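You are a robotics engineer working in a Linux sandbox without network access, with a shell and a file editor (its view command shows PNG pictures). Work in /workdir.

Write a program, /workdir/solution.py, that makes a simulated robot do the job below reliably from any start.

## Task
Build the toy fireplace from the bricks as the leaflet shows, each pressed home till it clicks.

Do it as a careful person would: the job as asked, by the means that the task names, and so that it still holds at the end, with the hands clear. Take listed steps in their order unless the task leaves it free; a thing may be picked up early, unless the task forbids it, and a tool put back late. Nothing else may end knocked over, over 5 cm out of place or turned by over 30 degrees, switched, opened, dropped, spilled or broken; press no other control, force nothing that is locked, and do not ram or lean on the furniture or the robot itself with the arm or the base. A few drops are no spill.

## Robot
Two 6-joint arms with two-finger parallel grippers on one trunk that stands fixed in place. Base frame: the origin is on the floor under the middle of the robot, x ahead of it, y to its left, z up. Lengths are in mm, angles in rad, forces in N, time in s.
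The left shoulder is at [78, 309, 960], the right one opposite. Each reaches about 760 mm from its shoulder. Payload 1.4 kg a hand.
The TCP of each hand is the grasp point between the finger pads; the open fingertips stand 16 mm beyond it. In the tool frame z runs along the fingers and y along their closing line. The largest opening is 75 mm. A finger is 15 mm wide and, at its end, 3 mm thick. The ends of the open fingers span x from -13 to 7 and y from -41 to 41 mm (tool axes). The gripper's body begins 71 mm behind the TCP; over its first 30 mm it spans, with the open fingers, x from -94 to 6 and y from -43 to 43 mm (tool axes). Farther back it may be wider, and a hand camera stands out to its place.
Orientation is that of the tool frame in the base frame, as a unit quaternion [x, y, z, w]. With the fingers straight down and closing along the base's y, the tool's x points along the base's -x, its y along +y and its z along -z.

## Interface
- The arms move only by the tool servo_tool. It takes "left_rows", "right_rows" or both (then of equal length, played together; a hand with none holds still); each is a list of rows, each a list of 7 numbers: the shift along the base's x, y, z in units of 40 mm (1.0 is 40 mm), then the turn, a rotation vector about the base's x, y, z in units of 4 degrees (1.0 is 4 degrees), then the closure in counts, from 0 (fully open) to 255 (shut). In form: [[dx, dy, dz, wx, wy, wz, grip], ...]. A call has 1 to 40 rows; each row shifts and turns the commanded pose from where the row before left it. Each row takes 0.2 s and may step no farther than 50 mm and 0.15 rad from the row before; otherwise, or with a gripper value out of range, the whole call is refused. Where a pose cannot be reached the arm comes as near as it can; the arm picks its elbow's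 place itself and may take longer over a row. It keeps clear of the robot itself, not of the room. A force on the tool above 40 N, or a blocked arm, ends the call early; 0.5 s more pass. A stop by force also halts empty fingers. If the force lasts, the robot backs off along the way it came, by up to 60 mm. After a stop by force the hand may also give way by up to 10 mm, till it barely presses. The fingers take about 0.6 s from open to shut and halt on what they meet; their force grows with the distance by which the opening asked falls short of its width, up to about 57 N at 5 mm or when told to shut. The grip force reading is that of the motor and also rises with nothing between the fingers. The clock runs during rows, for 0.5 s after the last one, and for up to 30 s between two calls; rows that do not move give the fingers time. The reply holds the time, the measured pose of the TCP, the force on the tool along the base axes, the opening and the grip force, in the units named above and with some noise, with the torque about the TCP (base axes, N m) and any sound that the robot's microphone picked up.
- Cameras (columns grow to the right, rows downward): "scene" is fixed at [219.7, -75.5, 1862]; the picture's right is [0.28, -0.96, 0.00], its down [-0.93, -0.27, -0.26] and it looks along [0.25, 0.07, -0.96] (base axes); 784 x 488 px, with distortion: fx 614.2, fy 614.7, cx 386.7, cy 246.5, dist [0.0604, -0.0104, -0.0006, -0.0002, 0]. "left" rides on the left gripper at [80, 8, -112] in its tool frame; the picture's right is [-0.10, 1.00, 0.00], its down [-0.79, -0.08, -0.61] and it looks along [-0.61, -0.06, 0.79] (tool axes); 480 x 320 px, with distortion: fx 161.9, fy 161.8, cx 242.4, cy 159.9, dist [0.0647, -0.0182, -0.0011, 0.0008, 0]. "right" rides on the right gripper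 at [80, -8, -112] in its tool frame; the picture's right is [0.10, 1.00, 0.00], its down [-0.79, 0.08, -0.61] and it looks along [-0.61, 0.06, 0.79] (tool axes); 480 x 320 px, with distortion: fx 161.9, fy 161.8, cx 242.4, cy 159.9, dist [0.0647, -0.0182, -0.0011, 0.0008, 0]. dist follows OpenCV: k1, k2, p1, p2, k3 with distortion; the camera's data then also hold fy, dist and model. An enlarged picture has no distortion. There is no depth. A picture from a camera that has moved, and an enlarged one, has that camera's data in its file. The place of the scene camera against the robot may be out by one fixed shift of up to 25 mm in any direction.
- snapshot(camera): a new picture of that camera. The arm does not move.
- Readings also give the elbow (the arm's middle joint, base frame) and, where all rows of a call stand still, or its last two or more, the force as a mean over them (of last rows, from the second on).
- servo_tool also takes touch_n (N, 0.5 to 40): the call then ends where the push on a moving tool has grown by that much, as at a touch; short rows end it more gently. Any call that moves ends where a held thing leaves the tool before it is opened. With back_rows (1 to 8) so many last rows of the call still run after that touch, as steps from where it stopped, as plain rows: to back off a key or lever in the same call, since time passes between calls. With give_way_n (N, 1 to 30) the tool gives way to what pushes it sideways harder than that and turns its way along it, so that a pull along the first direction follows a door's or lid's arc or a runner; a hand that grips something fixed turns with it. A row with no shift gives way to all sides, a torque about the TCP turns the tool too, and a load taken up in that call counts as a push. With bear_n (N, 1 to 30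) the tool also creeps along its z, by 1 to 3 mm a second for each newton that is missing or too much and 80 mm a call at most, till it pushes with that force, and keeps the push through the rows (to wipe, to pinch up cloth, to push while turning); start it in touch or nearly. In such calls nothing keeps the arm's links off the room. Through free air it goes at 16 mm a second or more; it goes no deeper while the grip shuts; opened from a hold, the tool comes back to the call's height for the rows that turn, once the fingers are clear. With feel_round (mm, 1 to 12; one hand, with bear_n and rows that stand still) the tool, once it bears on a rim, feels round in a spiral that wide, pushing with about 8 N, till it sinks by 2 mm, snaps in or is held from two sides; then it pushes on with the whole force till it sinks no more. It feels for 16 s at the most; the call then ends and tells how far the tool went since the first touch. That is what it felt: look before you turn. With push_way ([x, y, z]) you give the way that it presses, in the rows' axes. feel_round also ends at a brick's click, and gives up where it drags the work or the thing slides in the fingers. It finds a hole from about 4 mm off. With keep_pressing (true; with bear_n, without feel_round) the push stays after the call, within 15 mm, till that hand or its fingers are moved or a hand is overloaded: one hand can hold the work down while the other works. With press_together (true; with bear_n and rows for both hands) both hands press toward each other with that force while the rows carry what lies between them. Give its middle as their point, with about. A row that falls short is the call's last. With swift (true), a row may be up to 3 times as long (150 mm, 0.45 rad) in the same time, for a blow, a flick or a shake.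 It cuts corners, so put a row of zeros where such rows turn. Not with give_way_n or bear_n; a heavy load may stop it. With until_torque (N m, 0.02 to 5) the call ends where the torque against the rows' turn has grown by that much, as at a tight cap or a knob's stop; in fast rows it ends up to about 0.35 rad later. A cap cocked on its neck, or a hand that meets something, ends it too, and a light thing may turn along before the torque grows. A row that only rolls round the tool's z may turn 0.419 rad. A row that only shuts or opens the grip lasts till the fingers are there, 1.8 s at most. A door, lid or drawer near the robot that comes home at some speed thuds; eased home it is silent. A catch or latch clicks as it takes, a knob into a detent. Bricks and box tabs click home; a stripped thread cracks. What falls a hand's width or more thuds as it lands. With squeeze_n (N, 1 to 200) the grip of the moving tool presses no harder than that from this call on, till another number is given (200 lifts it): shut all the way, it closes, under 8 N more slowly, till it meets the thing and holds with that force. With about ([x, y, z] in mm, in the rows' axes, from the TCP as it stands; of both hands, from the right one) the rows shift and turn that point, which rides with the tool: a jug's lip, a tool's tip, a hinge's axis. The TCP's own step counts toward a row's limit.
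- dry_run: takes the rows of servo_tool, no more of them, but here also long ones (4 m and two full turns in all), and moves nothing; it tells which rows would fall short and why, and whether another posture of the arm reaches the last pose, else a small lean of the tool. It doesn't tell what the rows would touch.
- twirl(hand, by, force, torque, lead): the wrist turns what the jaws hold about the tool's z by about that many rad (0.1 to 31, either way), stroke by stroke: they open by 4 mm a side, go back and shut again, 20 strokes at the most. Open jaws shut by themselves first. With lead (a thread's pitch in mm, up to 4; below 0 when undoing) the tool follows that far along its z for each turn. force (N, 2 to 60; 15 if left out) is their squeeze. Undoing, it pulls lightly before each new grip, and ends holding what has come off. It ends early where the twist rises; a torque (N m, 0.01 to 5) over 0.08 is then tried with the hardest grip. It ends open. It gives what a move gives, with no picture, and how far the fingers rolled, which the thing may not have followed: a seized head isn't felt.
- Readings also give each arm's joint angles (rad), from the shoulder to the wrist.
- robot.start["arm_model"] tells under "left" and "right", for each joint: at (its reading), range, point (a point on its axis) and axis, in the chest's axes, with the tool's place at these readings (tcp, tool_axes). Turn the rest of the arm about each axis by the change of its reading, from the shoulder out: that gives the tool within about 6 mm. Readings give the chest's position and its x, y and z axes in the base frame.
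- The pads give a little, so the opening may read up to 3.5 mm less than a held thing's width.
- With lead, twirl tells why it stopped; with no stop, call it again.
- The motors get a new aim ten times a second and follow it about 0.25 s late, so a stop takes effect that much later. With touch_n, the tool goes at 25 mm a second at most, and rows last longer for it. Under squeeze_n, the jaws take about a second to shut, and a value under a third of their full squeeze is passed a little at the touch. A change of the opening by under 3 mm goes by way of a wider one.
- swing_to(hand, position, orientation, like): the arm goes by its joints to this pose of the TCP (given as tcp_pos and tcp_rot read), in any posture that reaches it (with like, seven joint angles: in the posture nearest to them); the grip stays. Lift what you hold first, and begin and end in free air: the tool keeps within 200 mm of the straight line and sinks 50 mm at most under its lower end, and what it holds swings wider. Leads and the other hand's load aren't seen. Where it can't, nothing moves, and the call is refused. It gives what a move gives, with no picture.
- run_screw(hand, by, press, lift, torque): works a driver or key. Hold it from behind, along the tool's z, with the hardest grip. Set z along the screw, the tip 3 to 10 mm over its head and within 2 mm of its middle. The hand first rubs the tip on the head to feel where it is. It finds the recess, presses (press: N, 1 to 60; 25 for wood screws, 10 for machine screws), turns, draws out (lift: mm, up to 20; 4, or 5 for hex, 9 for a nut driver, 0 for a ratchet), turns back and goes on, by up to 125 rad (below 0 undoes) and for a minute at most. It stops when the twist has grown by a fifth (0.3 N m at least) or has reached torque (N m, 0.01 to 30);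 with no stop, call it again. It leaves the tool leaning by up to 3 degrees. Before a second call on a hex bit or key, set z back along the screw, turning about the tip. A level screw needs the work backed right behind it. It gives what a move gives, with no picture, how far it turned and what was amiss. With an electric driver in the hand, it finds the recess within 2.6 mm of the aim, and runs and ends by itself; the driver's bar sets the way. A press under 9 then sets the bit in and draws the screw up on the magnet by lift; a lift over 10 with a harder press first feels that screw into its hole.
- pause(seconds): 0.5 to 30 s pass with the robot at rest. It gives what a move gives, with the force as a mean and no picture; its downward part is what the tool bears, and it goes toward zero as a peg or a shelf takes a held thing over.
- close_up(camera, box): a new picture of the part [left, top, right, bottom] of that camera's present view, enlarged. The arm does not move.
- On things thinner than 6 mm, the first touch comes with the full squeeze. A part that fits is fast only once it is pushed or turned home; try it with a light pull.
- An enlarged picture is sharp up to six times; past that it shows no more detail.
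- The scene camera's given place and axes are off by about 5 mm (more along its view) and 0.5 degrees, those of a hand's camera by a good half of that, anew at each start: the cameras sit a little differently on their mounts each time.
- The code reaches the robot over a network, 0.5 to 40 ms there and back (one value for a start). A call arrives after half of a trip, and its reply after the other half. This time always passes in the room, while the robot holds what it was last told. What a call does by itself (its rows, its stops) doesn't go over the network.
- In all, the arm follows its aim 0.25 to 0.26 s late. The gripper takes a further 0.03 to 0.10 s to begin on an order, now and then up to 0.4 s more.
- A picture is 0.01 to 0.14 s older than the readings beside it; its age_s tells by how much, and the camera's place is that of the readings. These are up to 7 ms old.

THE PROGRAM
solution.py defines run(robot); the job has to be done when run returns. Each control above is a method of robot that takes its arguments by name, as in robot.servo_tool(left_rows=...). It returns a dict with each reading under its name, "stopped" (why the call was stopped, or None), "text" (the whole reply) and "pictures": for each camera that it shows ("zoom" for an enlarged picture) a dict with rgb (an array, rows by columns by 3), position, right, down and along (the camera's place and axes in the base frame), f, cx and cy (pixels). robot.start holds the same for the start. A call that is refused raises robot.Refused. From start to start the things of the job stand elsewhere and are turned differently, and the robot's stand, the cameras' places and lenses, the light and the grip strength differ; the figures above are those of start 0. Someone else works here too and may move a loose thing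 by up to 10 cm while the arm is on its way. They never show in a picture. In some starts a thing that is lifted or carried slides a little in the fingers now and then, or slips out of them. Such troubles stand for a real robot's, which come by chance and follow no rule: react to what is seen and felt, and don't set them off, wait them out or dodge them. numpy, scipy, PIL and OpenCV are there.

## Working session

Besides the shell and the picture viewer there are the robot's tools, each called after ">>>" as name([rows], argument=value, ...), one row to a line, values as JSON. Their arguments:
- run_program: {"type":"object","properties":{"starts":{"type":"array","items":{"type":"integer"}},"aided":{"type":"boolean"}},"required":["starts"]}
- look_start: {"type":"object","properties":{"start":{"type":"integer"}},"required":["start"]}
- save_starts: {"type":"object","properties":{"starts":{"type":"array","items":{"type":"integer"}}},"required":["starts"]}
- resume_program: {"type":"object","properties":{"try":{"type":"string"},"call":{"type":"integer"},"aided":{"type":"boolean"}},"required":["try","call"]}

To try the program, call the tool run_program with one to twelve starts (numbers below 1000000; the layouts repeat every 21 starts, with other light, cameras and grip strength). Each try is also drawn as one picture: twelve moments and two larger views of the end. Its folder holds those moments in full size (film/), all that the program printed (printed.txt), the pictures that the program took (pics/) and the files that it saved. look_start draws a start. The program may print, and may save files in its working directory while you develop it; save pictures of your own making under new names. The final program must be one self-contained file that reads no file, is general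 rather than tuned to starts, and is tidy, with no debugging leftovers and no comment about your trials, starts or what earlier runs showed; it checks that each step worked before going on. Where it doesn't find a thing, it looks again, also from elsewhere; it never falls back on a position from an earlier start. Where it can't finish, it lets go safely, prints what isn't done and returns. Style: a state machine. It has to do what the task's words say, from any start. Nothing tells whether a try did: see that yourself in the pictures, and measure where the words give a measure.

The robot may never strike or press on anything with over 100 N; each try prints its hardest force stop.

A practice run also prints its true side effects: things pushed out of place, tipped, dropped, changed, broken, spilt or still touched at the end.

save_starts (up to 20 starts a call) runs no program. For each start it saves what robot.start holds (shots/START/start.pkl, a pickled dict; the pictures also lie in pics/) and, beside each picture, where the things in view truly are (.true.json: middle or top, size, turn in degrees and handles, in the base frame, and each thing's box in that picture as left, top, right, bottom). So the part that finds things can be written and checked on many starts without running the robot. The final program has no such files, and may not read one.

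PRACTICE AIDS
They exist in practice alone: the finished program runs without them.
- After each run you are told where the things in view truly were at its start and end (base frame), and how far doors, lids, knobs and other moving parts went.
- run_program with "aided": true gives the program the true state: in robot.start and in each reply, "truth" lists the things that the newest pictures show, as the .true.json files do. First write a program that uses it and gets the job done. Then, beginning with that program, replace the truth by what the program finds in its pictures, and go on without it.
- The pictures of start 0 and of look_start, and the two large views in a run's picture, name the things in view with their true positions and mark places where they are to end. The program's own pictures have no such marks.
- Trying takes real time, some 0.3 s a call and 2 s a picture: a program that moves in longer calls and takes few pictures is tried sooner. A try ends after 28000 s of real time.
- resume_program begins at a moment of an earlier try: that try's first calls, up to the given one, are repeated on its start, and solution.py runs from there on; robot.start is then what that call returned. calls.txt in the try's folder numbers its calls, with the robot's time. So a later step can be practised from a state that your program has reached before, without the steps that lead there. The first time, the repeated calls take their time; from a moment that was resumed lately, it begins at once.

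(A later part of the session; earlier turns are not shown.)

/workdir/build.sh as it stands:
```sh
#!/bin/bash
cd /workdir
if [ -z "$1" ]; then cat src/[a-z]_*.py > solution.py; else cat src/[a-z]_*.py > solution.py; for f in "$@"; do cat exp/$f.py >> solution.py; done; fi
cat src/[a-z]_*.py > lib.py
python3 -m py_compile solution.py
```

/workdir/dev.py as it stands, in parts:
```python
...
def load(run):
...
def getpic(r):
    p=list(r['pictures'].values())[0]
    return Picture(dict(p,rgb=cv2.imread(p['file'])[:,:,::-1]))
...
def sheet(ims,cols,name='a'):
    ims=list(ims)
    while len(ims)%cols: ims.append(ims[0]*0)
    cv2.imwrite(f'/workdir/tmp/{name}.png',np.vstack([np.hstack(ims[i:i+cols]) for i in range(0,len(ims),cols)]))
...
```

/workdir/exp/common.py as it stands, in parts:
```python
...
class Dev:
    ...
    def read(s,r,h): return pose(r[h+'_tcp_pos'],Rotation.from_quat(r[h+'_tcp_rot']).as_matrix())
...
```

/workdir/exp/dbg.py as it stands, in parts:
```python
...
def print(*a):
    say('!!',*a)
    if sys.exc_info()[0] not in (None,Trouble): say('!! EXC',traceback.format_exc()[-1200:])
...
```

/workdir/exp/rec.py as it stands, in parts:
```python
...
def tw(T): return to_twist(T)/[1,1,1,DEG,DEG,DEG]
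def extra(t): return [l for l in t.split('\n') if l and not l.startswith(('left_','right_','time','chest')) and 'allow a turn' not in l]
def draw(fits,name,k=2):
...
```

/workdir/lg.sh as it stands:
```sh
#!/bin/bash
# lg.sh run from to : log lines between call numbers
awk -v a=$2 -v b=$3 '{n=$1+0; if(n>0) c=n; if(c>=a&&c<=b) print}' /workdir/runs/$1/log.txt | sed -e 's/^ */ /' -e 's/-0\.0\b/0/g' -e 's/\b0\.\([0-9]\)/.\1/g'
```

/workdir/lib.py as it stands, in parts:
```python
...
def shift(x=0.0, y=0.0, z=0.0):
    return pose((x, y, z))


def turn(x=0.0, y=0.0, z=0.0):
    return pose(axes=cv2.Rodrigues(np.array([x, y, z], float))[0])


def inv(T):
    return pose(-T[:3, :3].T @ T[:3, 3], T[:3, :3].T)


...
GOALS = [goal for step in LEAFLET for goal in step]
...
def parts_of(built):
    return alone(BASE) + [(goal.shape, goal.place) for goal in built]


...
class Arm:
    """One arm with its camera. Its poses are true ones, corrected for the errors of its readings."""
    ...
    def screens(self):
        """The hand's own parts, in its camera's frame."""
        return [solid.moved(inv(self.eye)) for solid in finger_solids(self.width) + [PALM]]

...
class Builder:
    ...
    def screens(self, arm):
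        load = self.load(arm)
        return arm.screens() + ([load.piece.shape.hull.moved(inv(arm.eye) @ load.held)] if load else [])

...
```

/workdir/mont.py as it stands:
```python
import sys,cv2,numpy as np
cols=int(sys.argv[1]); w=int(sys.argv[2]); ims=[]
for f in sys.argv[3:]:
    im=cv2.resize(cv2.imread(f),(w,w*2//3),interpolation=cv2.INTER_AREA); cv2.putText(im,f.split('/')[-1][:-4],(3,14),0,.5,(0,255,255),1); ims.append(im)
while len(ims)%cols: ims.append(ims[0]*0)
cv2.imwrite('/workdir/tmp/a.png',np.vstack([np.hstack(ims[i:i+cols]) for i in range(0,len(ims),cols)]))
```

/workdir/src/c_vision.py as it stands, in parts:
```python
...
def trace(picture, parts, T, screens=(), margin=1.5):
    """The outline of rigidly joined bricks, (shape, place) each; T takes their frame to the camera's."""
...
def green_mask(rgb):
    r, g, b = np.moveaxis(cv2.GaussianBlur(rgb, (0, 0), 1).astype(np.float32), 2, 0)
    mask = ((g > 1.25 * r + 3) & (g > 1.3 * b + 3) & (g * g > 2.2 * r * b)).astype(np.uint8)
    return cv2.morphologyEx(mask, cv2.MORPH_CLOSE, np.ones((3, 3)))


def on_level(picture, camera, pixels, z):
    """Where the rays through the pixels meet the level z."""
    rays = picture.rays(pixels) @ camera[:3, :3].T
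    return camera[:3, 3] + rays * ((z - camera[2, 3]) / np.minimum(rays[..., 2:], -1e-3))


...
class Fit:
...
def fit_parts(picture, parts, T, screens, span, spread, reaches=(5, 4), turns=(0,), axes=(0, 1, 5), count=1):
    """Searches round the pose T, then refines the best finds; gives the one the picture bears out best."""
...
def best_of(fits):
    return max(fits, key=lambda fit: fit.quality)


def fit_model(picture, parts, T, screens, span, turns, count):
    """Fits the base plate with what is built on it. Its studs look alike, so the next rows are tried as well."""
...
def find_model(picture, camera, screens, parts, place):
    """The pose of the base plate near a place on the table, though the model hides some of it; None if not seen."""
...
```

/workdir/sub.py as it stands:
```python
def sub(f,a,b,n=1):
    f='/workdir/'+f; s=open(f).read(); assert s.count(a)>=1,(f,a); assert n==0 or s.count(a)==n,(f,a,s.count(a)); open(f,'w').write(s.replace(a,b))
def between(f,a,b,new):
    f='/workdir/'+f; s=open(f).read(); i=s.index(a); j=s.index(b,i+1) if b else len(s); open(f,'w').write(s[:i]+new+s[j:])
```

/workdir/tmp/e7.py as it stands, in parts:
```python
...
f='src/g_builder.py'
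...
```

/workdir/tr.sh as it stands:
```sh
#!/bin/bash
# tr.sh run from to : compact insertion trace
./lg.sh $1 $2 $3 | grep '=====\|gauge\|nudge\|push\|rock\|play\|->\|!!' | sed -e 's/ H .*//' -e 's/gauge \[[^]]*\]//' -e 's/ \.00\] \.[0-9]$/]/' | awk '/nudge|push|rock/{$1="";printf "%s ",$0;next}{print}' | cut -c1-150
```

View /workdir/tmp/a.png

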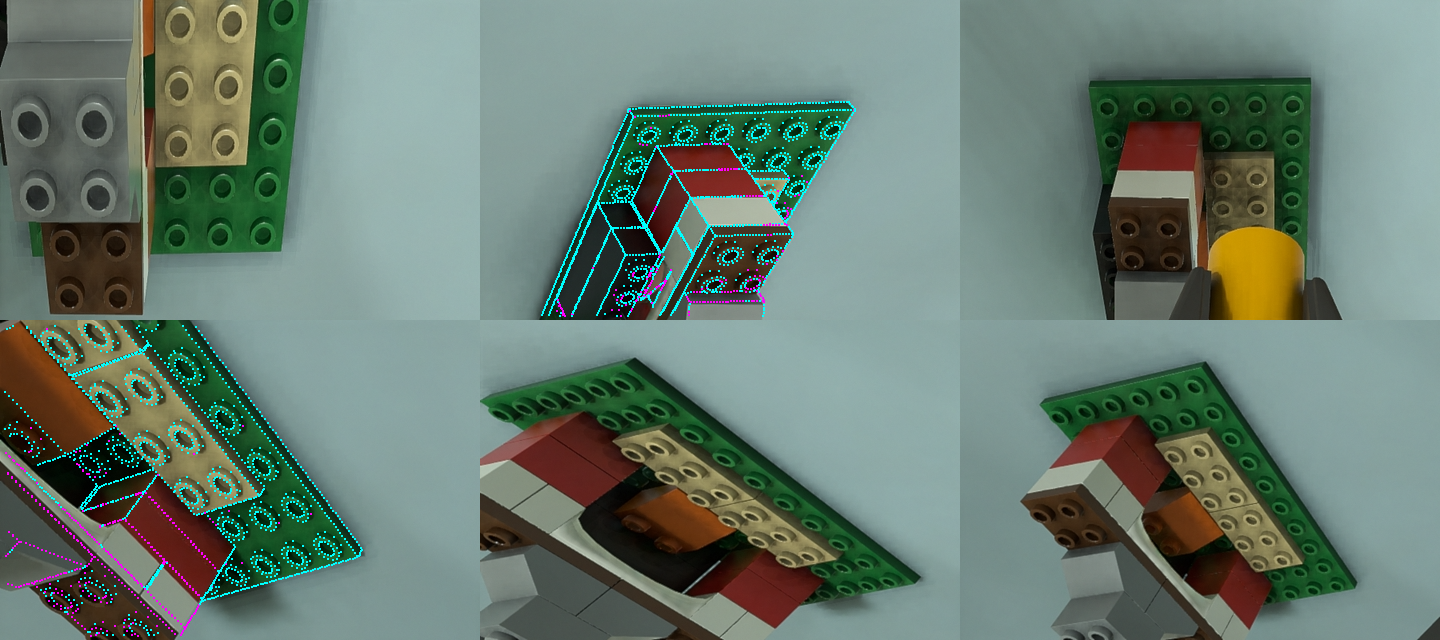

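```bash
cd /workdir && cat > tmp/e2.py <<'EOF'
import sys; sys.path.insert(0,'/workdir')
from sub import *
between('src/c_vision.py','            fits += [fit_model(picture',None,'''            fits += [fit_parts(picture, parts, inv(camera) @ turn(z=yaw) @ shift(x, y, place[2]), screens, 14,
                               (9, 9, 9, 0.03, 0.03, 0.1), (7, 6, 5, 4), np.arange(-2, 3) * 0.03)
                     for x, y in itertools.product(*middles)]
        fit = fits and fit_model(picture, parts, best_of(fits).T, screens, 5, turns=1, count=2)
        if fit and fit.quality > 0.68:
            return camera @ fit.T
    return None
''')
EOF
./py tmp/e2.py && ./build.sh rec dbg cfg && grep -l "RECOVER -> FIND_PLATE" runs/01[5-9]*/log.txt; cat > tmp/t2.py <<'EOF'
from dev import *
ims=[]
for run in sorted(d[5:-8] for d in glob.glob('runs/01[89]*/log.txt')):
    st,L=load(run); S,I=pickle.load(open(f'runs/{run}/snap.pkl','rb')); txt=open(f'runs/{run}/log.txt').read()
    ns=[int(f.split('/')[-1][:4]) for f in sorted(glob.glob(f'runs/{run}/*_model.jpg'))[-1:]]
    if run!='019_start5':
      for a,b in re.findall(r'(\d+) RECOVER -> FIND_PLATE.*?(\d+) FIND_PLATE',txt,re.S): ns+=[n for n in range(int(a)+1,int(b)+1) if L[n-1][0]=='close_up' and L[n-1][1]['box'][2]-L[n-1][1]['box'][0]<470]
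    else: ns=[753,758,761,765,770,773]
    for n in ns:
        s=[x for k,x in S if k<=n][-1]
        A={h:Arm(types.SimpleNamespace(start=st),h,[]) for h in ('left','right')}
        for h,a in A.items(): a.errors,a.eye,_,a.width=s['arms'][h]
        name,k,r=L[n-1]
        a=A[k['camera']]; p=getpic(r); a.read=p.read@inv(a.mount); a.width=next(x[2][a.side+'_width'] for x in L[n-1::-1] if a.side+'_width' in x[2])
        stats=cv2.connectedComponentsWithStats(green_mask(p.rgb))[2][1:]; x,y,w,h,_=stats[stats[:,4].argmax()]
        place=on_level(p,a.camera,(x+w/2,y+h/2),s['level']); t=time.time(); parts=parts_of([GOALS[k] for k in s['built']])
        T=find_model(p,a.camera,a.screens(),parts,place)
        print(run,n,len(parts),T is not None and tw(T),'%.1fs'%(time.time()-t),tw(s['plate'])[[0,1,5]])
        ims.append(p.rgb[:,:,::-1] if T is None else draw([Fit(inv(a.camera)@T,trace(p,parts,inv(a.camera)@T,a.screens()))],None,1))
sheet([cv2.resize(i,(360,240)) for i in ims],5)
EOF
./py tmp/t2.py
```

```text
runs/016_start16/log.txt
runs/018_start0/log.txt
runs/019_start11/log.txt
runs/019_start5/log.txt
018_start0 812 20 [ 473.31 -190.06  739.7    -0.15    0.22 -177.16] 1.8s [ 472.32 -191.14 -177.15]
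018_start0 788 19 [ 473.3  -191.39  739.29   -0.32    0.01 -177.1 ] 7.9s [ 462.92 -181.39 -169.01]
018_start0 793 19 [ 472.13 -192.12  738.06   -0.55   -0.5  -177.16] 2.2s [ 462.92 -181.39 -169.01]
018_start0 796 19 [ 473.41 -190.58  739.75   -0.3     0.05 -177.06] 1.5s [ 462.92 -181.39 -169.01]
018_start13 751 20 [451.73 -17.51 739.95   0.4    0.04 127.34] 1.8s [451.62 -17.83 127.28]
018_start16 797 20 [ 516.67 -145.58  741.89   -0.39    0.31  -58.49] 1.8s [ 514.1  -144.95  -58.29]
018_start19 711 17 [ 497.9    63.72  740.02    0.32    0.26 -137.85] 2.4s [ 497.62   63.98 -137.84]
018_start2 888 20 [ 513.41 -172.96  740.42   -0.02    0.19  -92.01] 1.5s [ 510.38 -174.82  -92.09]
018_start9 859 20 [ 500.78 -210.33  740.89   -0.3     0.42 -107.75] 1.9s [ 500.18 -207.07 -107.35]
019_start1 710 20 [ 535.47 -258.45  737.      0.28    0.27   13.01] 1.8s [ 533.68 -258.16   13.07]
019_start10 790 20 [ 516.52 -210.22  736.37   -0.22    0.21  -80.11] 1.9s [ 513.19 -207.59  -79.82]
019_start11 722 20 [459.7  -86.62 741.49   0.3   -0.1  157.37] 1.4s [457.25 -90.77 157.4 ]
019_start11 95 1 [547.68 -93.83 739.    -0.39  -0.03 -21.83] 0.6s [547.68 -93.83 158.17]
019_start12 796 20 [ 513.29 -216.64  738.91   -0.54    0.24  -90.75] 1.7s [ 507.75 -215.97  -90.6 ]
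019_start14 311 1 [472.04 -80.27 740.54  -0.26   0.28 -75.54] 0.7s [458.7  -60.38 -70.2 ]
019_start17 842 20 [ 530.93 -178.51  741.16   -0.38    0.44 -100.44] 1.6s [ 529.07 -179.67 -100.41]
019_start18 699 20 [386.8   26.12 741.43   0.07   0.19 -12.91] 1.8s [387.13  24.18 -13.07]
019_start4 699 20 [401.07  29.41 743.4    0.28   0.19  -7.74] 1.4s [401.08  28.04  -7.87]
019_start5 753 18 False 18.3s [ 496.73 -148.85  174.2 ]
019_start5 758 18 [ 480.68 -142.79  735.41   -2.64    0.17 -171.81] 1.9s [ 496.73 -148.85  174.2 ]
019_start5 761 18 False 11.7s [ 496.73 -148.85  174.2 ]
019_start5 765 18 [ 474.12 -138.72  736.58    0.04    0.63 -172.55] 10.4s [ 496.73 -148.85  174.2 ]
019_start5 770 18 False 4.6s [ 496.73 -148.85  174.2 ]
019_start5 773 18 False 4.9s [ 496.73 -148.85  174.2 ]
```

>>> run_program(starts=[5,14,19,17,3,6,7,8,15], aided=true)

```text
start 5: the program ran to its end; ended at 1229 s after 811 calls; force stops 0; side effects: none; picture: runs/020_start5/film.png
truly, at the start (base frame, mm): green base plate middle [546.0, -180.0, 745.0], turned 179.0 degrees; black one-by-four brick middle [512.0, -26.0, 752.0], turned -137.0 degrees; black one-by-four brick middle [655.0, -325.0, 752.0], turned -157.0 degrees; orange two-by-two sloped brick middle [368.0, -305.0, 752.0], turned -64.0 degrees; beige two-by-three building plate middle [577.0, 155.0, 745.0], turned 118.0 degrees; beige two-by-three building plate middle [428.0, -44.0, 745.0], turned -31.0 degrees; red two-by-two brick middle [594.0, -85.0, 752.0], turned 62.0 degrees; red two-by-two brick middle [632.0, 59.0, 752.0], turned -13.0 degrees; red two-by-two brick middle [440.0, 269.0, 752.0], turned 121.0 degrees; red two-by-two brick middle [507.0, -277.0, 752.0], turned 15.0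 degrees; white two-by-six arch brick middle [575.0, -443.0, 752.0], turned 61.0 degrees; white one-by-two brick middle [659.0, -271.0, 752.0], turned -131.0 degrees; white one-by-two brick middle [474.0, 67.0, 752.0], turned -30.0 degrees; brown two-by-four building plate middle [455.0, 143.0, 745.0], turned -151.0 degrees; brown two-by-four building plate middle [631.0, 255.0, 745.0], turned 122.0 degrees; grey two-by-two sloped brick middle [421.0, -588.0, 752.0], turned -14.0 degrees
truly, at the end (base frame, mm): green base plate middle [528.0, -153.0, 745.0], turned 175.0 degrees; black one-by-four brick middle [524.0, -192.0, 758.0], turned 175.0 degrees; black one-by-four brick middle [524.0, -192.0, 777.0], turned 175.0 degrees; orange two-by-two sloped brick middle [526.0, -168.0, 758.0], turned 85.0 degrees; beige two-by-three building plate middle [505.0, -135.0, 752.0], turned -5.0 degrees; beige two-by-three building plate middle [553.0, -139.0, 752.0], turned 175.0 degrees; red two-by-two brick middle [574.0, -172.0, 777.0], turned -5.0 degrees; red two-by-two brick middle [479.0, -164.0, 777.0], turned 175.0 degrees; red two-by-two brick middle [479.0, -165.0, 758.0], turned 85.0 degrees; red two-by-two brick middle [574.0, -173.0, 758.0], turned -5.0 degrees; white two-by-six arch brick middle [526.0, -168.0, 796.0], turned -5.0 degrees; white one-by-two brick middle [582.0, -173.0, 797.0], turned -95.0 degrees; white one-by-two brick middle [471.0, -164.0, 797.0], turned -95.0 degrees; brown two-by-four building plate middle [494.0, -166.0, 809.0], turned -5.0 degrees; brown two-by-four building plate middle [558.0, -171.0, 809.0], turned -5.0 degrees; grey two-by-two sloped brick middle [510.0, -167.0, 822.0], turned 175.0 degrees
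built 19 latched 19 finished True calls 811 real 1743

start 14: the program ran to its end; ended at 1122 s after 734 calls; force stops 0; side effects: none; picture: runs/020_start14/film.png
truly, at the start (base frame, mm): green base plate middle [489.0, -51.0, 745.0], turned -96.0 degrees; black one-by-four brick middle [601.0, 87.0, 752.0], turned -166.0 degrees; black one-by-four brick middle [603.0, -194.0, 752.0], turned -23.0 degrees; orange two-by-two sloped brick middle [444.0, -195.0, 752.0], turned 41.0 degrees; beige two-by-three building plate middle [366.0, -247.0, 745.0], turned 143.0 degrees; beige two-by-three building plate middle [346.0, -509.0, 745.0], turned 18.0 degrees; red two-by-two brick middle [410.0, 150.0, 752.0], turned -68.0 degrees; red two-by-two brick middle [378.0, 32.0, 752.0], turned 118.0 degrees; red two-by-two brick middle [486.0, 98.0, 752.0], turned 170.0 degrees; red two-by-two brick middle [554.0, -566.0, 752.0], turned -105.0 degrees; white two-by-six arch brick middle [465.0, -429.0, 752.0], turned -115.0 degrees; white one-by-two brick middle [589.0, -499.0, 752.0], turned 97.0 degrees; white one-by-two brick middle [340.0, 224.0, 752.0], turned -170.0 degrees; brown two-by-four building plate middle [363.0, -129.0, 745.0], turned -39.0 degrees; brown two-by-four building plate middle [466.0, 183.0, 745.0], turned -85.0 degrees; grey two-by-two sloped brick middle [434.0, -286.0, 752.0], turned 145.0 degrees
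truly, at the end (base frame, mm): green base plate middle [496.0, -56.0, 745.0], turned -72.0 degrees; black one-by-four brick middle [534.0, -43.0, 777.0], turned 108.0 degrees; black one-by-four brick middle [534.0, -44.0, 758.0], turned 108.0 degrees; orange two-by-two sloped brick middle [511.0, -51.0, 758.0], turned -162.0 degrees; beige two-by-three building plate middle [473.0, -38.0, 752.0], turned -72.0 degrees; beige two-by-three building plate middle [488.0, -84.0, 752.0], turned -72.0 degrees; red two-by-two brick middle [525.0, -97.0, 777.0], turned -162.0 degrees; red two-by-two brick middle [496.0, -5.0, 758.0], turned 108.0 degrees; red two-by-two brick middle [496.0, -5.0, 777.0], turned 108.0 degrees; red two-by-two brick middle [525.0, -97.0, 758.0], turned -72.0 degrees; white two-by-six arch brick middle [511.0, -51.0, 797.0], turned 108.0 degrees; white one-by-two brick middle [528.0, -104.0, 796.0], turned -162.0 degrees; white one-by-two brick middle [494.0, 2.0, 797.0], turned -162.0 degrees; brown two-by-four building plate middle [520.0, -81.0, 809.0], turned -72.0 degrees; brown two-by-four building plate middle [501.0, -20.0, 809.0], turned -72.0 degrees; grey two-by-two sloped brick middle [515.0, -66.0, 822.0], turned -72.0 degrees
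built 19 latched 19 finished True calls 734 real 1650

start 19: the program ran to its end; ended at 1192 s after 766 calls; force stops 0; side effects: none; picture: runs/020_start19/film.png
truly, at the start (base frame, mm): green base plate middle [472.0, 76.0, 745.0], turned 42.0 degrees; black one-by-four brick middle [671.0, 154.0, 752.0], turned -140.0 degrees; black one-by-four brick middle [500.0, -82.0, 752.0], turned -77.0 degrees; orange two-by-two sloped brick middle [401.0, -151.0, 752.0], turned 77.0 degrees; beige two-by-three building plate middle [750.0, 368.0, 745.0], turned 138.0 degrees; beige two-by-three building plate middle [568.0, -417.0, 745.0], turned -16.0 degrees; red two-by-two brick middle [506.0, 476.0, 752.0], turned 72.0 degrees; red two-by-two brick middle [633.0, 265.0, 752.0], turned 53.0 degrees; red two-by-two brick middle [639.0, 70.0, 752.0], turned -8.0 degrees; red two-by-two brick middle [561.0, -337.0, 752.0], turned 75.0 degrees; white two-by-six arch brick middle [581.0, -158.0, 752.0], turned -53.0 degrees; white one-by-two brick middle [427.0, -470.0, 752.0], turned -166.0 degrees; white one-by-two brick middle [549.0, 266.0, 752.0], turned -30.0 degrees; brown two-by-four building plate middle [534.0, 338.0, 745.0], turned -3.0 degrees; brown two-by-four building plate middle [464.0, 237.0, 745.0], turned -169.0 degrees; grey two-by-two sloped brick middle [411.0, -256.0, 752.0], turned -172.0 degrees
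truly, at the end (base frame, mm): green base plate middle [505.0, 49.0, 745.0], turned 41.0 degrees; black one-by-four brick middle [531.0, 19.0, 777.0], turned -139.0 degrees; black one-by-four brick middle [531.0, 19.0, 758.0], turned -139.0 degrees; orange two-by-two sloped brick middle [516.0, 37.0, 758.0], turned 131.0 degrees; beige two-by-three building plate middle [477.0, 46.0, 752.0], turned 41.0 degrees; beige two-by-three building plate middle [513.0, 77.0, 752.0], turned 41.0 degrees; red two-by-two brick middle [552.0, 69.0, 777.0], turned 41.0 degrees; red two-by-two brick middle [479.0, 6.0, 777.0], turned 41.0 degrees; red two-by-two brick middle [479.0, 6.0, 758.0], turned -49.0 degrees; white two-by-six arch brick middle [516.0, 37.0, 796.0], turned 41.0 degrees; white one-by-two brick middle [473.0, 1.0, 797.0], turned -49.0 degrees; white one-by-two brick middle [558.0, 74.0, 796.0], turned -49.0 degrees; brown two-by-four building plate middle [540.0, 58.0, 809.0], turned -139.0 degrees; brown two-by-four building plate middle [491.0, 16.0, 809.0], turned 41.0 degrees; grey two-by-two sloped brick middle [504.0, 27.0, 822.0], turned -139.0 degrees; grey two-by-two sloped brick middle [528.0, 48.0, 822.0], turned 41.0 degrees
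built 19 latched 19 finished True calls 766 real 1710

start 17: the program ran to its end; ended at 1145 s after 773 calls; force stops 0; side effects: none; picture: runs/020_start17/film.png
truly, at the start (base frame, mm): green base plate middle [531.0, -120.0, 745.0], turned -89.0 degrees; black one-by-four brick middle [607.0, 83.0, 752.0], turned 88.0 degrees; black one-by-four brick middle [411.0, -502.0, 752.0], turned -81.0 degrees; orange two-by-two sloped brick middle [461.0, -319.0, 752.0], turned 139.0 degrees; beige two-by-three building plate middle [392.0, 70.0, 745.0], turned -95.0 degrees; beige two-by-three building plate middle [371.0, -419.0, 745.0], turned 155.0 degrees; red two-by-two brick middle [452.0, 227.0, 752.0], turned 135.0 degrees; red two-by-two brick middle [603.0, -3.0, 752.0], turned 28.0 degrees; red two-by-two brick middle [421.0, -89.0, 752.0], turned -10.0 degrees; red two-by-two brick middle [639.0, -181.0, 752.0], turned -70.0 degrees; white two-by-six arch brick middle [637.0, -295.0, 752.0], turned 161.0 degrees; white one-by-two brick middle [615.0, -453.0, 752.0], turned 167.0 degrees; white one-by-two brick middle [448.0, -35.0, 752.0], turned -162.0 degrees; brown two-by-four building plate middle [609.0, 315.0, 745.0], turned -96.0 degrees; brown two-by-four building plate middle [510.0, 100.0, 745.0], turned -146.0 degrees; grey two-by-two sloped brick middle [459.0, -545.0, 752.0], turned -178.0 degrees
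truly, at the end (base frame, mm): green base plate middle [523.0, -163.0, 745.0], turned -92.0 degrees; black one-by-four brick middle [563.0, -165.0, 777.0], turned -92.0 degrees; black one-by-four brick middle [563.0, -165.0, 758.0], turned -92.0 degrees; orange two-by-two sloped brick middle [539.0, -164.0, 758.0], turned 178.0 degrees; beige two-by-three building plate middle [508.0, -139.0, 752.0], turned 88.0 degrees; beige two-by-three building plate middle [507.0, -187.0, 752.0], turned 88.0 degrees; red two-by-two brick middle [538.0, -212.0, 758.0], turned 88.0 degrees; red two-by-two brick middle [538.0, -212.0, 777.0], turned -92.0 degrees; red two-by-two brick middle [541.0, -116.0, 758.0], turned -2.0 degrees; red two-by-two brick middle [541.0, -116.0, 777.0], turned -92.0 degrees; white two-by-six arch brick middle [539.0, -164.0, 796.0], turned 88.0 degrees; white one-by-two brick middle [538.0, -220.0, 796.0], turned -2.0 degrees; white one-by-two brick middle [541.0, -108.0, 796.0], turned -2.0 degrees; brown two-by-four building plate middle [538.0, -196.0, 809.0], turned -92.0 degrees; brown two-by-four building plate middle [541.0, -132.0, 809.0], turned 88.0 degrees; grey two-by-two sloped brick middle [539.0, -180.0, 822.0], turned -92.0 degrees
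built 19 latched 19 finished True calls 773 real 1644

start 3: the program ran to its end; ended at 1176 s after 762 calls; force stops 0; side effects: none; picture: runs/020_start3/film.png
truly, at the start (base frame, mm): green base plate middle [506.0, -114.0, 745.0], turned 97.0 degrees; black one-by-four brick middle [689.0, 91.0, 752.0], turned 13.0 degrees; black one-by-four brick middle [404.0, -231.0, 752.0], turned -67.0 degrees; orange two-by-two sloped brick middle [374.0, -543.0, 752.0], turned 51.0 degrees; beige two-by-three building plate middle [562.0, 113.0, 745.0], turned 146.0 degrees; beige two-by-three building plate middle [504.0, -548.0, 745.0], turned 65.0 degrees; red two-by-two brick middle [485.0, 170.0, 752.0], turned -47.0 degrees; red two-by-two brick middle [569.0, 216.0, 752.0], turned -173.0 degrees; red two-by-two brick middle [557.0, 299.0, 752.0], turned -21.0 degrees; red two-by-two brick middle [425.0, -426.0, 752.0], turned -35.0 degrees; white two-by-six arch brick middle [540.0, -313.0, 752.0], turned -160.0 degrees; white one-by-two brick middle [397.0, -155.0, 752.0], turned -112.0 degrees; white one-by-two brick middle [408.0, -85.0, 752.0], turned 168.0 degrees; brown two-by-four building plate middle [466.0, 247.0, 745.0], turned -80.0 degrees; brown two-by-four building plate middle [608.0, -36.0, 745.0], turned -105.0 degrees; grey two-by-two sloped brick middle [417.0, -364.0, 752.0], turned -104.0 degrees
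truly, at the end (base frame, mm): green base plate middle [525.0, -107.0, 745.0], turned 95.0 degrees; black one-by-four brick middle [565.0, -104.0, 777.0], turned -85.0 degrees; black one-by-four brick middle [565.0, -104.0, 758.0], turned -85.0 degrees; orange two-by-two sloped brick middle [541.0, -106.0, 758.0], turned -175.0 degrees; beige two-by-three building plate middle [511.0, -133.0, 752.0], turned 95.0 degrees; beige two-by-three building plate middle [507.0, -85.0, 752.0], turned 95.0 degrees; red two-by-two brick middle [545.0, -154.0, 758.0], turned 95.0 degrees; red two-by-two brick middle [536.0, -58.0, 777.0], turned 5.0 degrees; red two-by-two brick middle [545.0, -154.0, 777.0], turned -85.0 degrees; red two-by-two brick middle [536.0, -58.0, 758.0], turned 5.0 degrees; white two-by-six arch brick middle [541.0, -106.0, 796.0], turned 95.0 degrees; white one-by-two brick middle [535.0, -50.0, 796.0], turned -175.0 degrees; white one-by-two brick middle [546.0, -162.0, 796.0], turned 5.0 degrees; brown two-by-four building plate middle [543.0, -138.0, 809.0], turned -85.0 degrees; brown two-by-four building plate middle [537.0, -74.0, 809.0], turned -85.0 degrees; grey two-by-two sloped brick middle [539.0, -90.0, 822.0], turned 95.0 degrees
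built 19 latched 19 finished True calls 762 real 1692

start 6: the program ran to its end; ended at 440 s after 228 calls; force stops 0; side effects: toy fireplace is still touched; picture: runs/020_start6/film.png
truly, at the start (base frame, mm): green base plate middle [483.0, -186.0, 745.0], turned -92.0 degrees; black one-by-four brick middle [426.0, -22.0, 752.0], turned 95.0 degrees; black one-by-four brick middle [512.0, -345.0, 752.0], turned 8.0 degrees; orange two-by-two sloped brick middle [323.0, -244.0, 752.0], turned 98.0 degrees; beige two-by-three building plate middle [338.0, -46.0, 745.0], turned 178.0 degrees; beige two-by-three building plate middle [491.0, -473.0, 745.0], turned -122.0 degrees; red two-by-two brick middle [405.0, 330.0, 752.0], turned -64.0 degrees; red two-by-two brick middle [454.0, 108.0, 752.0], turned 18.0 degrees; red two-by-two brick middle [555.0, 126.0, 752.0], turned 76.0 degrees; red two-by-two brick middle [308.0, -299.0, 752.0], turned -144.0 degrees; white two-by-six arch brick middle [380.0, -336.0, 752.0], turned 70.0 degrees; white one-by-two brick middle [585.0, -302.0, 752.0], turned -4.0 degrees; white one-by-two brick middle [558.0, -64.0, 752.0], turned 147.0 degrees; brown two-by-four building plate middle [590.0, -151.0, 745.0], turned 83.0 degrees; brown two-by-four building plate middle [369.0, 133.0, 745.0], turned -23.0 degrees; grey two-by-two sloped brick middle [427.0, -481.0, 752.0], turned -12.0 degrees
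truly, at the end (base frame, mm): green base plate middle [485.0, -187.0, 745.0], turned -92.0 degrees; black one-by-four brick middle [525.0, -188.0, 758.0], turned -92.0 degrees; black one-by-four brick middle [525.0, -188.0, 777.0], turned -92.0 degrees; orange two-by-two sloped brick middle [501.0, -188.0, 758.0], turned 178.0 degrees; beige two-by-three building plate middle [470.0, -163.0, 755.0], turned 88.0 degrees; beige two-by-three building plate middle [491.0, -473.0, 745.0], turned -122.0 degrees; red two-by-two brick middle [405.0, 330.0, 752.0], turned -64.0 degrees; red two-by-two brick middle [454.0, 108.0, 752.0], turned 18.0 degrees; red two-by-two brick middle [555.0, 126.0, 752.0], turned 76.0 degrees; red two-by-two brick middle [308.0, -299.0, 752.0], turned -144.0 degrees; white two-by-six arch brick middle [380.0, -336.0, 752.0], turned 70.0 degrees; white one-by-two brick middle [585.0, -302.0, 752.0], turned -4.0 degrees; white one-by-two brick middle [558.0, -64.0, 752.0], turned 147.0 degrees; brown two-by-four building plate middle [594.0, -413.0, 745.0], turned -74.0 degrees; brown two-by-four building plate middle [369.0, 133.0, 745.0], turned -23.0 degrees; grey two-by-two sloped brick middle [427.0, -481.0, 752.0], turned -12.0 degrees
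built 3 latched 3 finished False calls 228 real 594

start 7: the program ran to its end; ended at 1200 s after 773 calls; force stops 0; side effects: none; picture: runs/020_start7/film.png
truly, at the start (base frame, mm): green base plate middle [549.0, 90.0, 745.0], turned -93.0 degrees; black one-by-four brick middle [383.0, 31.0, 752.0], turned 164.0 degrees; black one-by-four brick middle [551.0, -290.0, 752.0], turned 30.0 degrees; orange two-by-two sloped brick middle [481.0, -250.0, 752.0], turned 97.0 degrees; beige two-by-three building plate middle [471.0, 269.0, 745.0], turned 63.0 degrees; beige two-by-three building plate middle [337.0, -331.0, 745.0], turned -134.0 degrees; red two-by-two brick middle [600.0, 376.0, 752.0], turned -94.0 degrees; red two-by-two brick middle [311.0, -2.0, 752.0], turned 109.0 degrees; red two-by-two brick middle [388.0, 290.0, 752.0], turned -92.0 degrees; red two-by-two brick middle [403.0, -165.0, 752.0], turned 92.0 degrees; white two-by-six arch brick middle [331.0, -219.0, 752.0], turned -104.0 degrees; white one-by-two brick middle [399.0, -80.0, 752.0], turned -165.0 degrees; white one-by-two brick middle [395.0, 413.0, 752.0], turned -9.0 degrees; brown two-by-four building plate middle [510.0, 443.0, 745.0], turned -4.0 degrees; brown two-by-four building plate middle [391.0, 158.0, 745.0], turned 52.0 degrees; grey two-by-two sloped brick middle [428.0, -441.0, 752.0], turned -167.0 degrees
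truly, at the end (base frame, mm): green base plate middle [514.0, 128.0, 745.0], turned -92.0 degrees; black one-by-four brick middle [554.0, 126.0, 758.0], turned -92.0 degrees; black one-by-four brick middle [554.0, 126.0, 777.0], turned -92.0 degrees; orange two-by-two sloped brick middle [530.0, 127.0, 758.0], turned 178.0 degrees; beige two-by-three building plate middle [499.0, 152.0, 752.0], turned 88.0 degrees; beige two-by-three building plate middle [497.0, 104.0, 752.0], turned -92.0 degrees; red two-by-two brick middle [528.0, 79.0, 758.0], turned -92.0 degrees; red two-by-two brick middle [532.0, 175.0, 758.0], turned 178.0 degrees; red two-by-two brick middle [532.0, 175.0, 777.0], turned -2.0 degrees; red two-by-two brick middle [528.0, 79.0, 777.0], turned -2.0 degrees; white two-by-six arch brick middle [530.0, 127.0, 797.0], turned -92.0 degrees; white one-by-two brick middle [532.0, 183.0, 796.0], turned -2.0 degrees; white one-by-two brick middle [528.0, 71.0, 797.0], turned -2.0 degrees; brown two-by-four building plate middle [528.0, 95.0, 809.0], turned 88.0 degrees; brown two-by-four building plate middle [531.0, 159.0, 809.0], turned 88.0 degrees; grey two-by-two sloped brick middle [529.0, 111.0, 822.0], turned -92.0 degrees
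built 19 latched 19 finished True calls 773 real 1717

start 8: the program ran to its end; ended at 476 s after 246 calls; force stops 0; side effects: toy fireplace is still touched; picture: runs/020_start8/film.png
truly, at the start (base frame, mm): green base plate middle [391.0, -15.0, 745.0], turned -90.0 degrees; black one-by-four brick middle [363.0, 436.0, 752.0], turned 23.0 degrees; black one-by-four brick middle [397.0, -333.0, 752.0], turned 27.0 degrees; orange two-by-two sloped brick middle [295.0, -110.0, 752.0], turned -78.0 degrees; beige two-by-three building plate middle [485.0, 27.0, 745.0], turned 25.0 degrees; beige two-by-three building plate middle [486.0, -153.0, 745.0], turned -83.0 degrees; red two-by-two brick middle [348.0, 254.0, 752.0], turned 29.0 degrees; red two-by-two brick middle [519.0, 261.0, 752.0], turned 8.0 degrees; red two-by-two brick middle [565.0, 341.0, 752.0], turned 68.0 degrees; red two-by-two brick middle [234.0, -114.0, 752.0], turned 107.0 degrees; white two-by-six arch brick middle [360.0, -251.0, 752.0], turned 152.0 degrees; white one-by-two brick middle [507.0, -387.0, 752.0], turned -102.0 degrees; white one-by-two brick middle [499.0, 130.0, 752.0], turned 159.0 degrees; brown two-by-four building plate middle [412.0, 136.0, 745.0], turned -68.0 degrees; brown two-by-four building plate middle [249.0, 159.0, 745.0], turned -48.0 degrees; grey two-by-two sloped brick middle [244.0, -294.0, 752.0], turned -84.0 degrees
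truly, at the end (base frame, mm): green base plate middle [372.0, -19.0, 745.0], turned -90.0 degrees; black one-by-four brick middle [332.0, -19.0, 758.0], turned -90.0 degrees; black one-by-four brick middle [332.0, -19.0, 777.0], turned 90.0 degrees; orange two-by-two sloped brick middle [356.0, -19.0, 758.0], turned 0.0 degrees; beige two-by-three building plate middle [485.0, 27.0, 745.0], turned 25.0 degrees; beige two-by-three building plate middle [388.0, -43.0, 755.0], turned -90.0 degrees; red two-by-two brick middle [348.0, 254.0, 752.0], turned 29.0 degrees; red two-by-two brick middle [519.0, 261.0, 752.0], turned 8.0 degrees; red two-by-two brick middle [565.0, 341.0, 752.0], turned 68.0 degrees; red two-by-two brick middle [234.0, -114.0, 752.0], turned 107.0 degrees; white two-by-six arch brick middle [360.0, -251.0, 752.0], turned 152.0 degrees; white one-by-two brick middle [507.0, -387.0, 752.0], turned -102.0 degrees; white one-by-two brick middle [499.0, 130.0, 752.0], turned 159.0 degrees; brown two-by-four building plate middle [412.0, 136.0, 745.0], turned -68.0 degrees; brown two-by-four building plate middle [249.0, 159.0, 745.0], turned -48.0 degrees; grey two-by-two sloped brick middle [244.0, -294.0, 752.0], turned -84.0 degrees
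built 3 latched 3 finished False calls 246 real 651

start 15: the program ran to its end; ended at 1146 s after 714 calls; force stops 0; side effects: none; picture: runs/020_start15/film.png
truly, at the start (base frame, mm): green base plate middle [592.0, -96.0, 745.0], turned -174.0 degrees; black one-by-four brick middle [367.0, -181.0, 752.0], turned 100.0 degrees; black one-by-four brick middle [533.0, -300.0, 752.0], turned -56.0 degrees; orange two-by-two sloped brick middle [390.0, -536.0, 752.0], turned -106.0 degrees; beige two-by-three building plate middle [416.0, 65.0, 745.0], turned -59.0 degrees; beige two-by-three building plate middle [554.0, -379.0, 745.0], turned 18.0 degrees; red two-by-two brick middle [493.0, 23.0, 752.0], turned -21.0 degrees; red two-by-two brick middle [466.0, 274.0, 752.0], turned -119.0 degrees; red two-by-two brick middle [589.0, 267.0, 752.0], turned -72.0 degrees; red two-by-two brick middle [574.0, -206.0, 752.0], turned -113.0 degrees; white two-by-six arch brick middle [409.0, -277.0, 752.0], turned 143.0 degrees; white one-by-two brick middle [543.0, -532.0, 752.0], turned 19.0 degrees; white one-by-two brick middle [481.0, 333.0, 752.0], turned 145.0 degrees; brown two-by-four building plate middle [615.0, 339.0, 745.0], turned 116.0 degrees; brown two-by-four building plate middle [639.0, 108.0, 745.0], turned -141.0 degrees; grey two-by-two sloped brick middle [650.0, -281.0, 752.0], turned -159.0 degrees
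truly, at the end (base frame, mm): green base plate middle [438.0, -87.0, 745.0], turned -176.0 degrees; black one-by-four brick middle [441.0, -127.0, 777.0], turned 4.0 degrees; black one-by-four brick middle [441.0, -127.0, 758.0], turned 4.0 degrees; orange two-by-two sloped brick middle [440.0, -103.0, 758.0], turned 94.0 degrees; beige two-by-three building plate middle [461.0, -69.0, 752.0], turned 4.0 degrees; beige two-by-three building plate middle [413.0, -73.0, 752.0], turned -176.0 degrees; red two-by-two brick middle [487.0, -99.0, 758.0], turned -86.0 degrees; red two-by-two brick middle [392.0, -107.0, 758.0], turned 4.0 degrees; red two-by-two brick middle [392.0, -107.0, 777.0], turned 4.0 degrees; red two-by-two brick middle [487.0, -100.0, 777.0], turned -86.0 degrees; white two-by-six arch brick middle [439.0, -103.0, 797.0], turned -176.0 degrees; white one-by-two brick middle [495.0, -99.0, 797.0], turned 94.0 degrees; white one-by-two brick middle [384.0, -108.0, 797.0], turned -86.0 degrees; brown two-by-four building plate middle [471.0, -101.0, 809.0], turned -176.0 degrees; brown two-by-four building plate middle [408.0, -106.0, 809.0], turned 4.0 degrees; grey two-by-two sloped brick middle [455.0, -102.0, 822.0], turned 4.0 degrees
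built 19 latched 19 finished True calls 714 real 1649
```

```bash
cd /workdir; ./st.py 020 | cut -c1-220 | head -60; ./tr.sh 020_start6 175 215; grep -A12 EXC runs/020_start6/log.txt | head -20
```

```text
020_start14 gre~:D bla:nP bla:nnnP ora~: ora:nnP bei:n|P bei:nnn|P red:nOP red:nnP red:nnnP red~: red:nP whi:nnP whi:nP whi~: whi:nnP bro:P bro:nnP gre:nP gre~: gre:nP yel:n yel~: yel:nP gre:nP
      733 !! The fireplace is built.
020_start15 gre~: gre~:D bla:nP bla:P ora:nnnP bei:n|P bei:n|P red:nP red:nnP red:nP red:nnP whi:nP whi:P whi:P bro~: bro:P bro~: bro:P gre~: gre:P gre~: gre:pR yel~: yel:nP gre:nnOpR yel:nP
      713 !! The fireplace is built.
020_start17 gre~:D bla:nnnnnnp!|npR bla~: bla:nP ora:nP bei:nn|P bei:|P red:nP red~: red:nP red:nnP red~: red:nnP whi:nP whi~: whi:nP whi~: whi:nnP bro~: bro:nP bro~: bro:nP gre:nP gre:nP yel:n yel~: yel:nP gre:nP
      127 !! SEAT: the black 1x4 brick clings to the studs
      772 !! The fireplace is built.
020_start19 red~: bla~:K bei~:K bla:nP bla~: bla:nP ora:nnnnpR bei~: bei:n|P bei~: bei:n|P red:P red:P red:nnnP red:nnP whi:nP whi~: whi:nP whi:nnP gre~:! bro:nP gre~: bro~: bro:nP gre:npOr|pR gre:nP yel:n yel:P gre:nP
      522 !! PICK: the grey sloped brick is not where it was
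      765 !! The fireplace is built.
020_start3 gre~: bro~: bla~:K bla:P bla~: bla:nnP ora:nnP bei:n|P bei~: bei:nn|P red:P red~:! red~: red:nP red~: red:nnP red~: red:nP whi:nP whi:nP whi:nP bro:nP bro~: bro:nnnP gre:nP gre:nOpR yel:n yel:!n gre:nP
      341 !! PICK: the red 2x2 brick is not where it was
      711 !! CARRY: the base plate is not where it was
      761 !! The fireplace is built.
020_start5 gre~:D whi~:K bla:nnnnpnP bla:nnnnnn!|nP ora:nP bei:|P bei~: bei:nn|P red:nP red~: red:nnP red:nnP red~: red:nP whi:nP whi:P whi~: whi:nP bro~: bro:nnnP bro~: bro:P gre:OpR gre~: gre:nP yel:n gre:nP yel~: yel:
      179 !! SEAT: the black 1x4 brick clings to the studs
      810 !! The fireplace is built.
020_start6 bro~: bla:P bla:P ora:nnP bei:!!!!!!!!!
      192 !! SEAT: the fingers do not open
      196 !! RECOVER: the fingers do not open
      200 !! RECOVER: the fingers do not open
      204 !! RECOVER: the fingers do not open
      208 !! RECOVER: the fingers do not open
      212 !! RECOVER: the fingers do not open
      216 !! RECOVER: the fingers do not open
      220 !! RECOVER: the fingers do not open
      224 !! RECOVER: the fingers do not open
020_start7 gre~:D gre~:K bla:nP bla~: bla:nP ora~: ora:nnnP bei:n|P bei~: bei:nn|P red:P red:P red:nnP red~: red:nnP whi:nP whi~: whi:nnP whi:nP bro:nnP bro:nP gre~: gre:nP gre~: gre:nnOpRO| yel:nP gre~: gre:nP yel:nn
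      772 !! The fireplace is built.
020_start8 bla:P bla:nP ora:nnnOpOR gre~: bei:!!!!!!!!!
      210 !! SEAT: the fingers do not open
      214 !! RECOVER: the fingers do not open
      218 !! RECOVER: the fingers do not open
      222 !! RECOVER: the fingers do not open
      226 !! RECOVER: the fingers do not open
      230 !! RECOVER: the fingers do not open
      234 !! RECOVER: the fingers do not open
      238 !! RECOVER: the fingers do not open
      242 !! RECOVER: the fingers do not open
 178 PICK -> CARRY
 184  [.75 -2.43 11.67] [.1 .2 -.2] F 1 [475.2 -192.7 739.2] -93.2
 184 CARRY -> SEAT
 186  [.73 -.98 7.42] [-.1 .2 -.3] F 1 [475.0 -192.4 739.5] -93.1
 188  [-.02 .28 2.94] [.2 .3 .0] F 4 [475.1 -193.0 739.0] -93.0
 192 SEAT -> None
 !! SEAT: the fingers do not open
 196 RECOVER -> None
 !! RECOVER: the fingers do not open
 200 RECOVER -> None
 !! RECOVER: the fingers do not open
 204 RECOVER -> None
 !! RECOVER: the fingers do not open
 208 RECOVER -> None
 !! RECOVER: the fingers do not open
 212 RECOVER -> None
 !! RECOVER: the fingers do not open
```

```bash
cd /workdir && cat > tmp/t1.py <<'EOF'
from dev import *
for run,ns in (('020_start6',range(186,198)),('020_start8',range(205,212))):
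  st,L=load(run)
  for n in ns:
    nm,k,r=L[n-1]
    if nm=='servo_tool':
        side=list(k)[0][:-5]; print(n,side,'cmd %.1f'%(75*(1-k[side+'_rows'][-1][6]/255)),r[side+'_width'],r[side+'_gripper_force'],r[side+'_contact_force'],r[side+'_tcp_pos'],extra(r['text']))
EOF
./py tmp/t1.py; ./lg.sh 020_start6 165 189 | cut -c1-150;  ./lg.sh 020_start8 185 207 | cut -c1-150; ./py mont.py 2 800 runs/020_start6/0188_gauge.jpg runs/020_start8/0206_gauge.jpg
```

```text
187 right cmd 0.0 47.0 52.0 [-0.2, -0.2, 4.3] [470.6, -158.8, 765.0] []
189 right cmd 0.0 47.0 51.8 [-4.6, -1.5, 0.6] [470.3, -158.3, 765.4] []
190 right cmd 56.6 50.0 0.0 [-2.9, -1.0, 0.6] [470.7, -158.7, 765.3] []
191 right cmd 59.6 49.9 0.0 [4.1, 1.1, 1.2] [470.7, -158.5, 765.2] []
192 right cmd 62.6 49.9 0.1 [1.8, 1.9, 2.3] [470.9, -158.5, 765.1] []
193 right cmd 62.6 49.9 0.1 [2.3, 0.9, 1.8] [470.9, -158.5, 765.1] []
194 right cmd 56.6 49.7 0.0 [0.8, 0.4, 1.6] [470.8, -158.3, 765.1] []
195 right cmd 59.6 50.2 0.2 [2.5, 0.6, 1.8] [470.9, -158.6, 765.1] []
196 right cmd 62.6 50.2 0.0 [0.4, 0.8, 0.9] [470.8, -158.4, 765.1] []
197 right cmd 62.6 50.2 0.0 [0.5, -0.5, 0.7] [470.8, -158.4, 765.1] []
205 right cmd 0.0 46.6 60.7 [-0.2, -0.2, 3.0] [386.8, -32.3, 765.6] []
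207 right cmd 0.0 46.6 60.6 [-2.5, -0.6, 2.2] [386.6, -32.3, 765.9] []
208 right cmd 56.6 49.6 0.1 [0.6, 2.1, 2.1] [386.7, -32.5, 765.7] []
209 right cmd 59.6 49.9 0.1 [0.2, -0.4, 1.1] [386.6, -32.3, 765.6] []
210 right cmd 62.6 49.9 0.2 [1.4, 2.4, 1.9] [386.6, -32.5, 765.6] []
211 right cmd 62.6 49.9 0.1 [1.7, 2.2, 1.5] [386.6, -32.5, 765.6] []
 165 gauge [.69 .70 .69] [-.06 .35 2.91] [0 .3 .1] F 4 [474.7 -192.2 739.0] -93.1 H [.9 0 .8 .2 .4 .2]
 166 push 3 ['click']
 169 SEAT -> CHECK
 170 gauge [.93 .53 .86] [.00 .41 -.25] [.6 -.1 -.1] F -1 [475.8 -191.1 739.6] -92.9
 170 CHECK -> CHOOSE
 170 CHOOSE -> PICK
 ===== 3 beige 2x3 plate right spin 90 tilt 0 [.0 .0 3.0] [321 -43 -3] GOAL
 172 sight [.92] [-5.8 4.9 31.8 .2 -.4 -.6] z 1.6
 174 sight [.90] [-1.5 1.0 11.9 -.1 .3 .4] z 1.7
 176 sight [.90] [0 .6 .1 0 .2 .2] z 1.5
 178 PICK -> CARRY
 180 hand [.88] [0 .2 1.9 .5 .0 -.1] w 47.0
 181 model [.92] [475.2 -193.0 739.0] -93.2
 184 gauge [.88 .89] [.75 -2.43 11.67] [.1 .2 -.2] F 1 [475.2 -192.7 739.2] -93.2 H [-.1 .2 1.9 .5 .1 -.1]
 184 CARRY -> SEAT
 186 gauge [.89 .91] [.73 -.98 7.42] [-.1 .2 -.3] F 1 [475.0 -192.4 739.5] -93.1 H [-.1 .2 1.9 .5 .2 -.1]
 188 gauge [.90 .91] [-.02 .28 2.94] [.2 .3 .0] F 4 [475.1 -193.0 739.0] -93.0 H [-.1 .2 1.8 .5 .3 -.1]
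 188 sight [.83] [-1.0 -.6 32.8 .0 .2 .1] z .7
 188 SET_DOWN -> CHOOSE
 188 CHOOSE -> PICK
 ===== 3 beige 2x3 plate right spin 90 tilt 0 [.0 .0 3.0] [476 -155 -83] GOAL
 191 sight [.90] [-2.6 .2 34.6 .3 .5 .2] z -1.0
 193 sight [.88] [-1.3 -.2 11.9 -.1 .2 .2] z -.7
 195 sight [.90] [-.6 .7 .2 -.1 .2 .2] z -.8
 197 PICK -> CARRY
 199 hand [.87] [-.1 -.2 1.5 .0 .1 .1] w 46.6
 200 model [.81] [361.1 -18.9 739.9] 90.5
 202 gauge [.85 .91] [.99 -2.60 12.78] [-.2 0 .3] F 1 [362.1 -19.8 739.7] 90.2 H [-.1 -.2 1.5 -.1 .2 .2]
 202 CARRY -> SEAT
 204 gauge [.85 .92] [.24 -1.08 7.81] [-.2 0 -.2] F 0 [361.6 -19.9 740.0] 90.3 H [-.1 -.2 1.5 0 .2 .2]
 206 gauge [.86 .92] [-.02 -.29 3.14] [.2 .2 0] F 3 [361.9 -20.8 739.4] 90.1 H [-.1 -.2 1.5 0 .3 .2]
```

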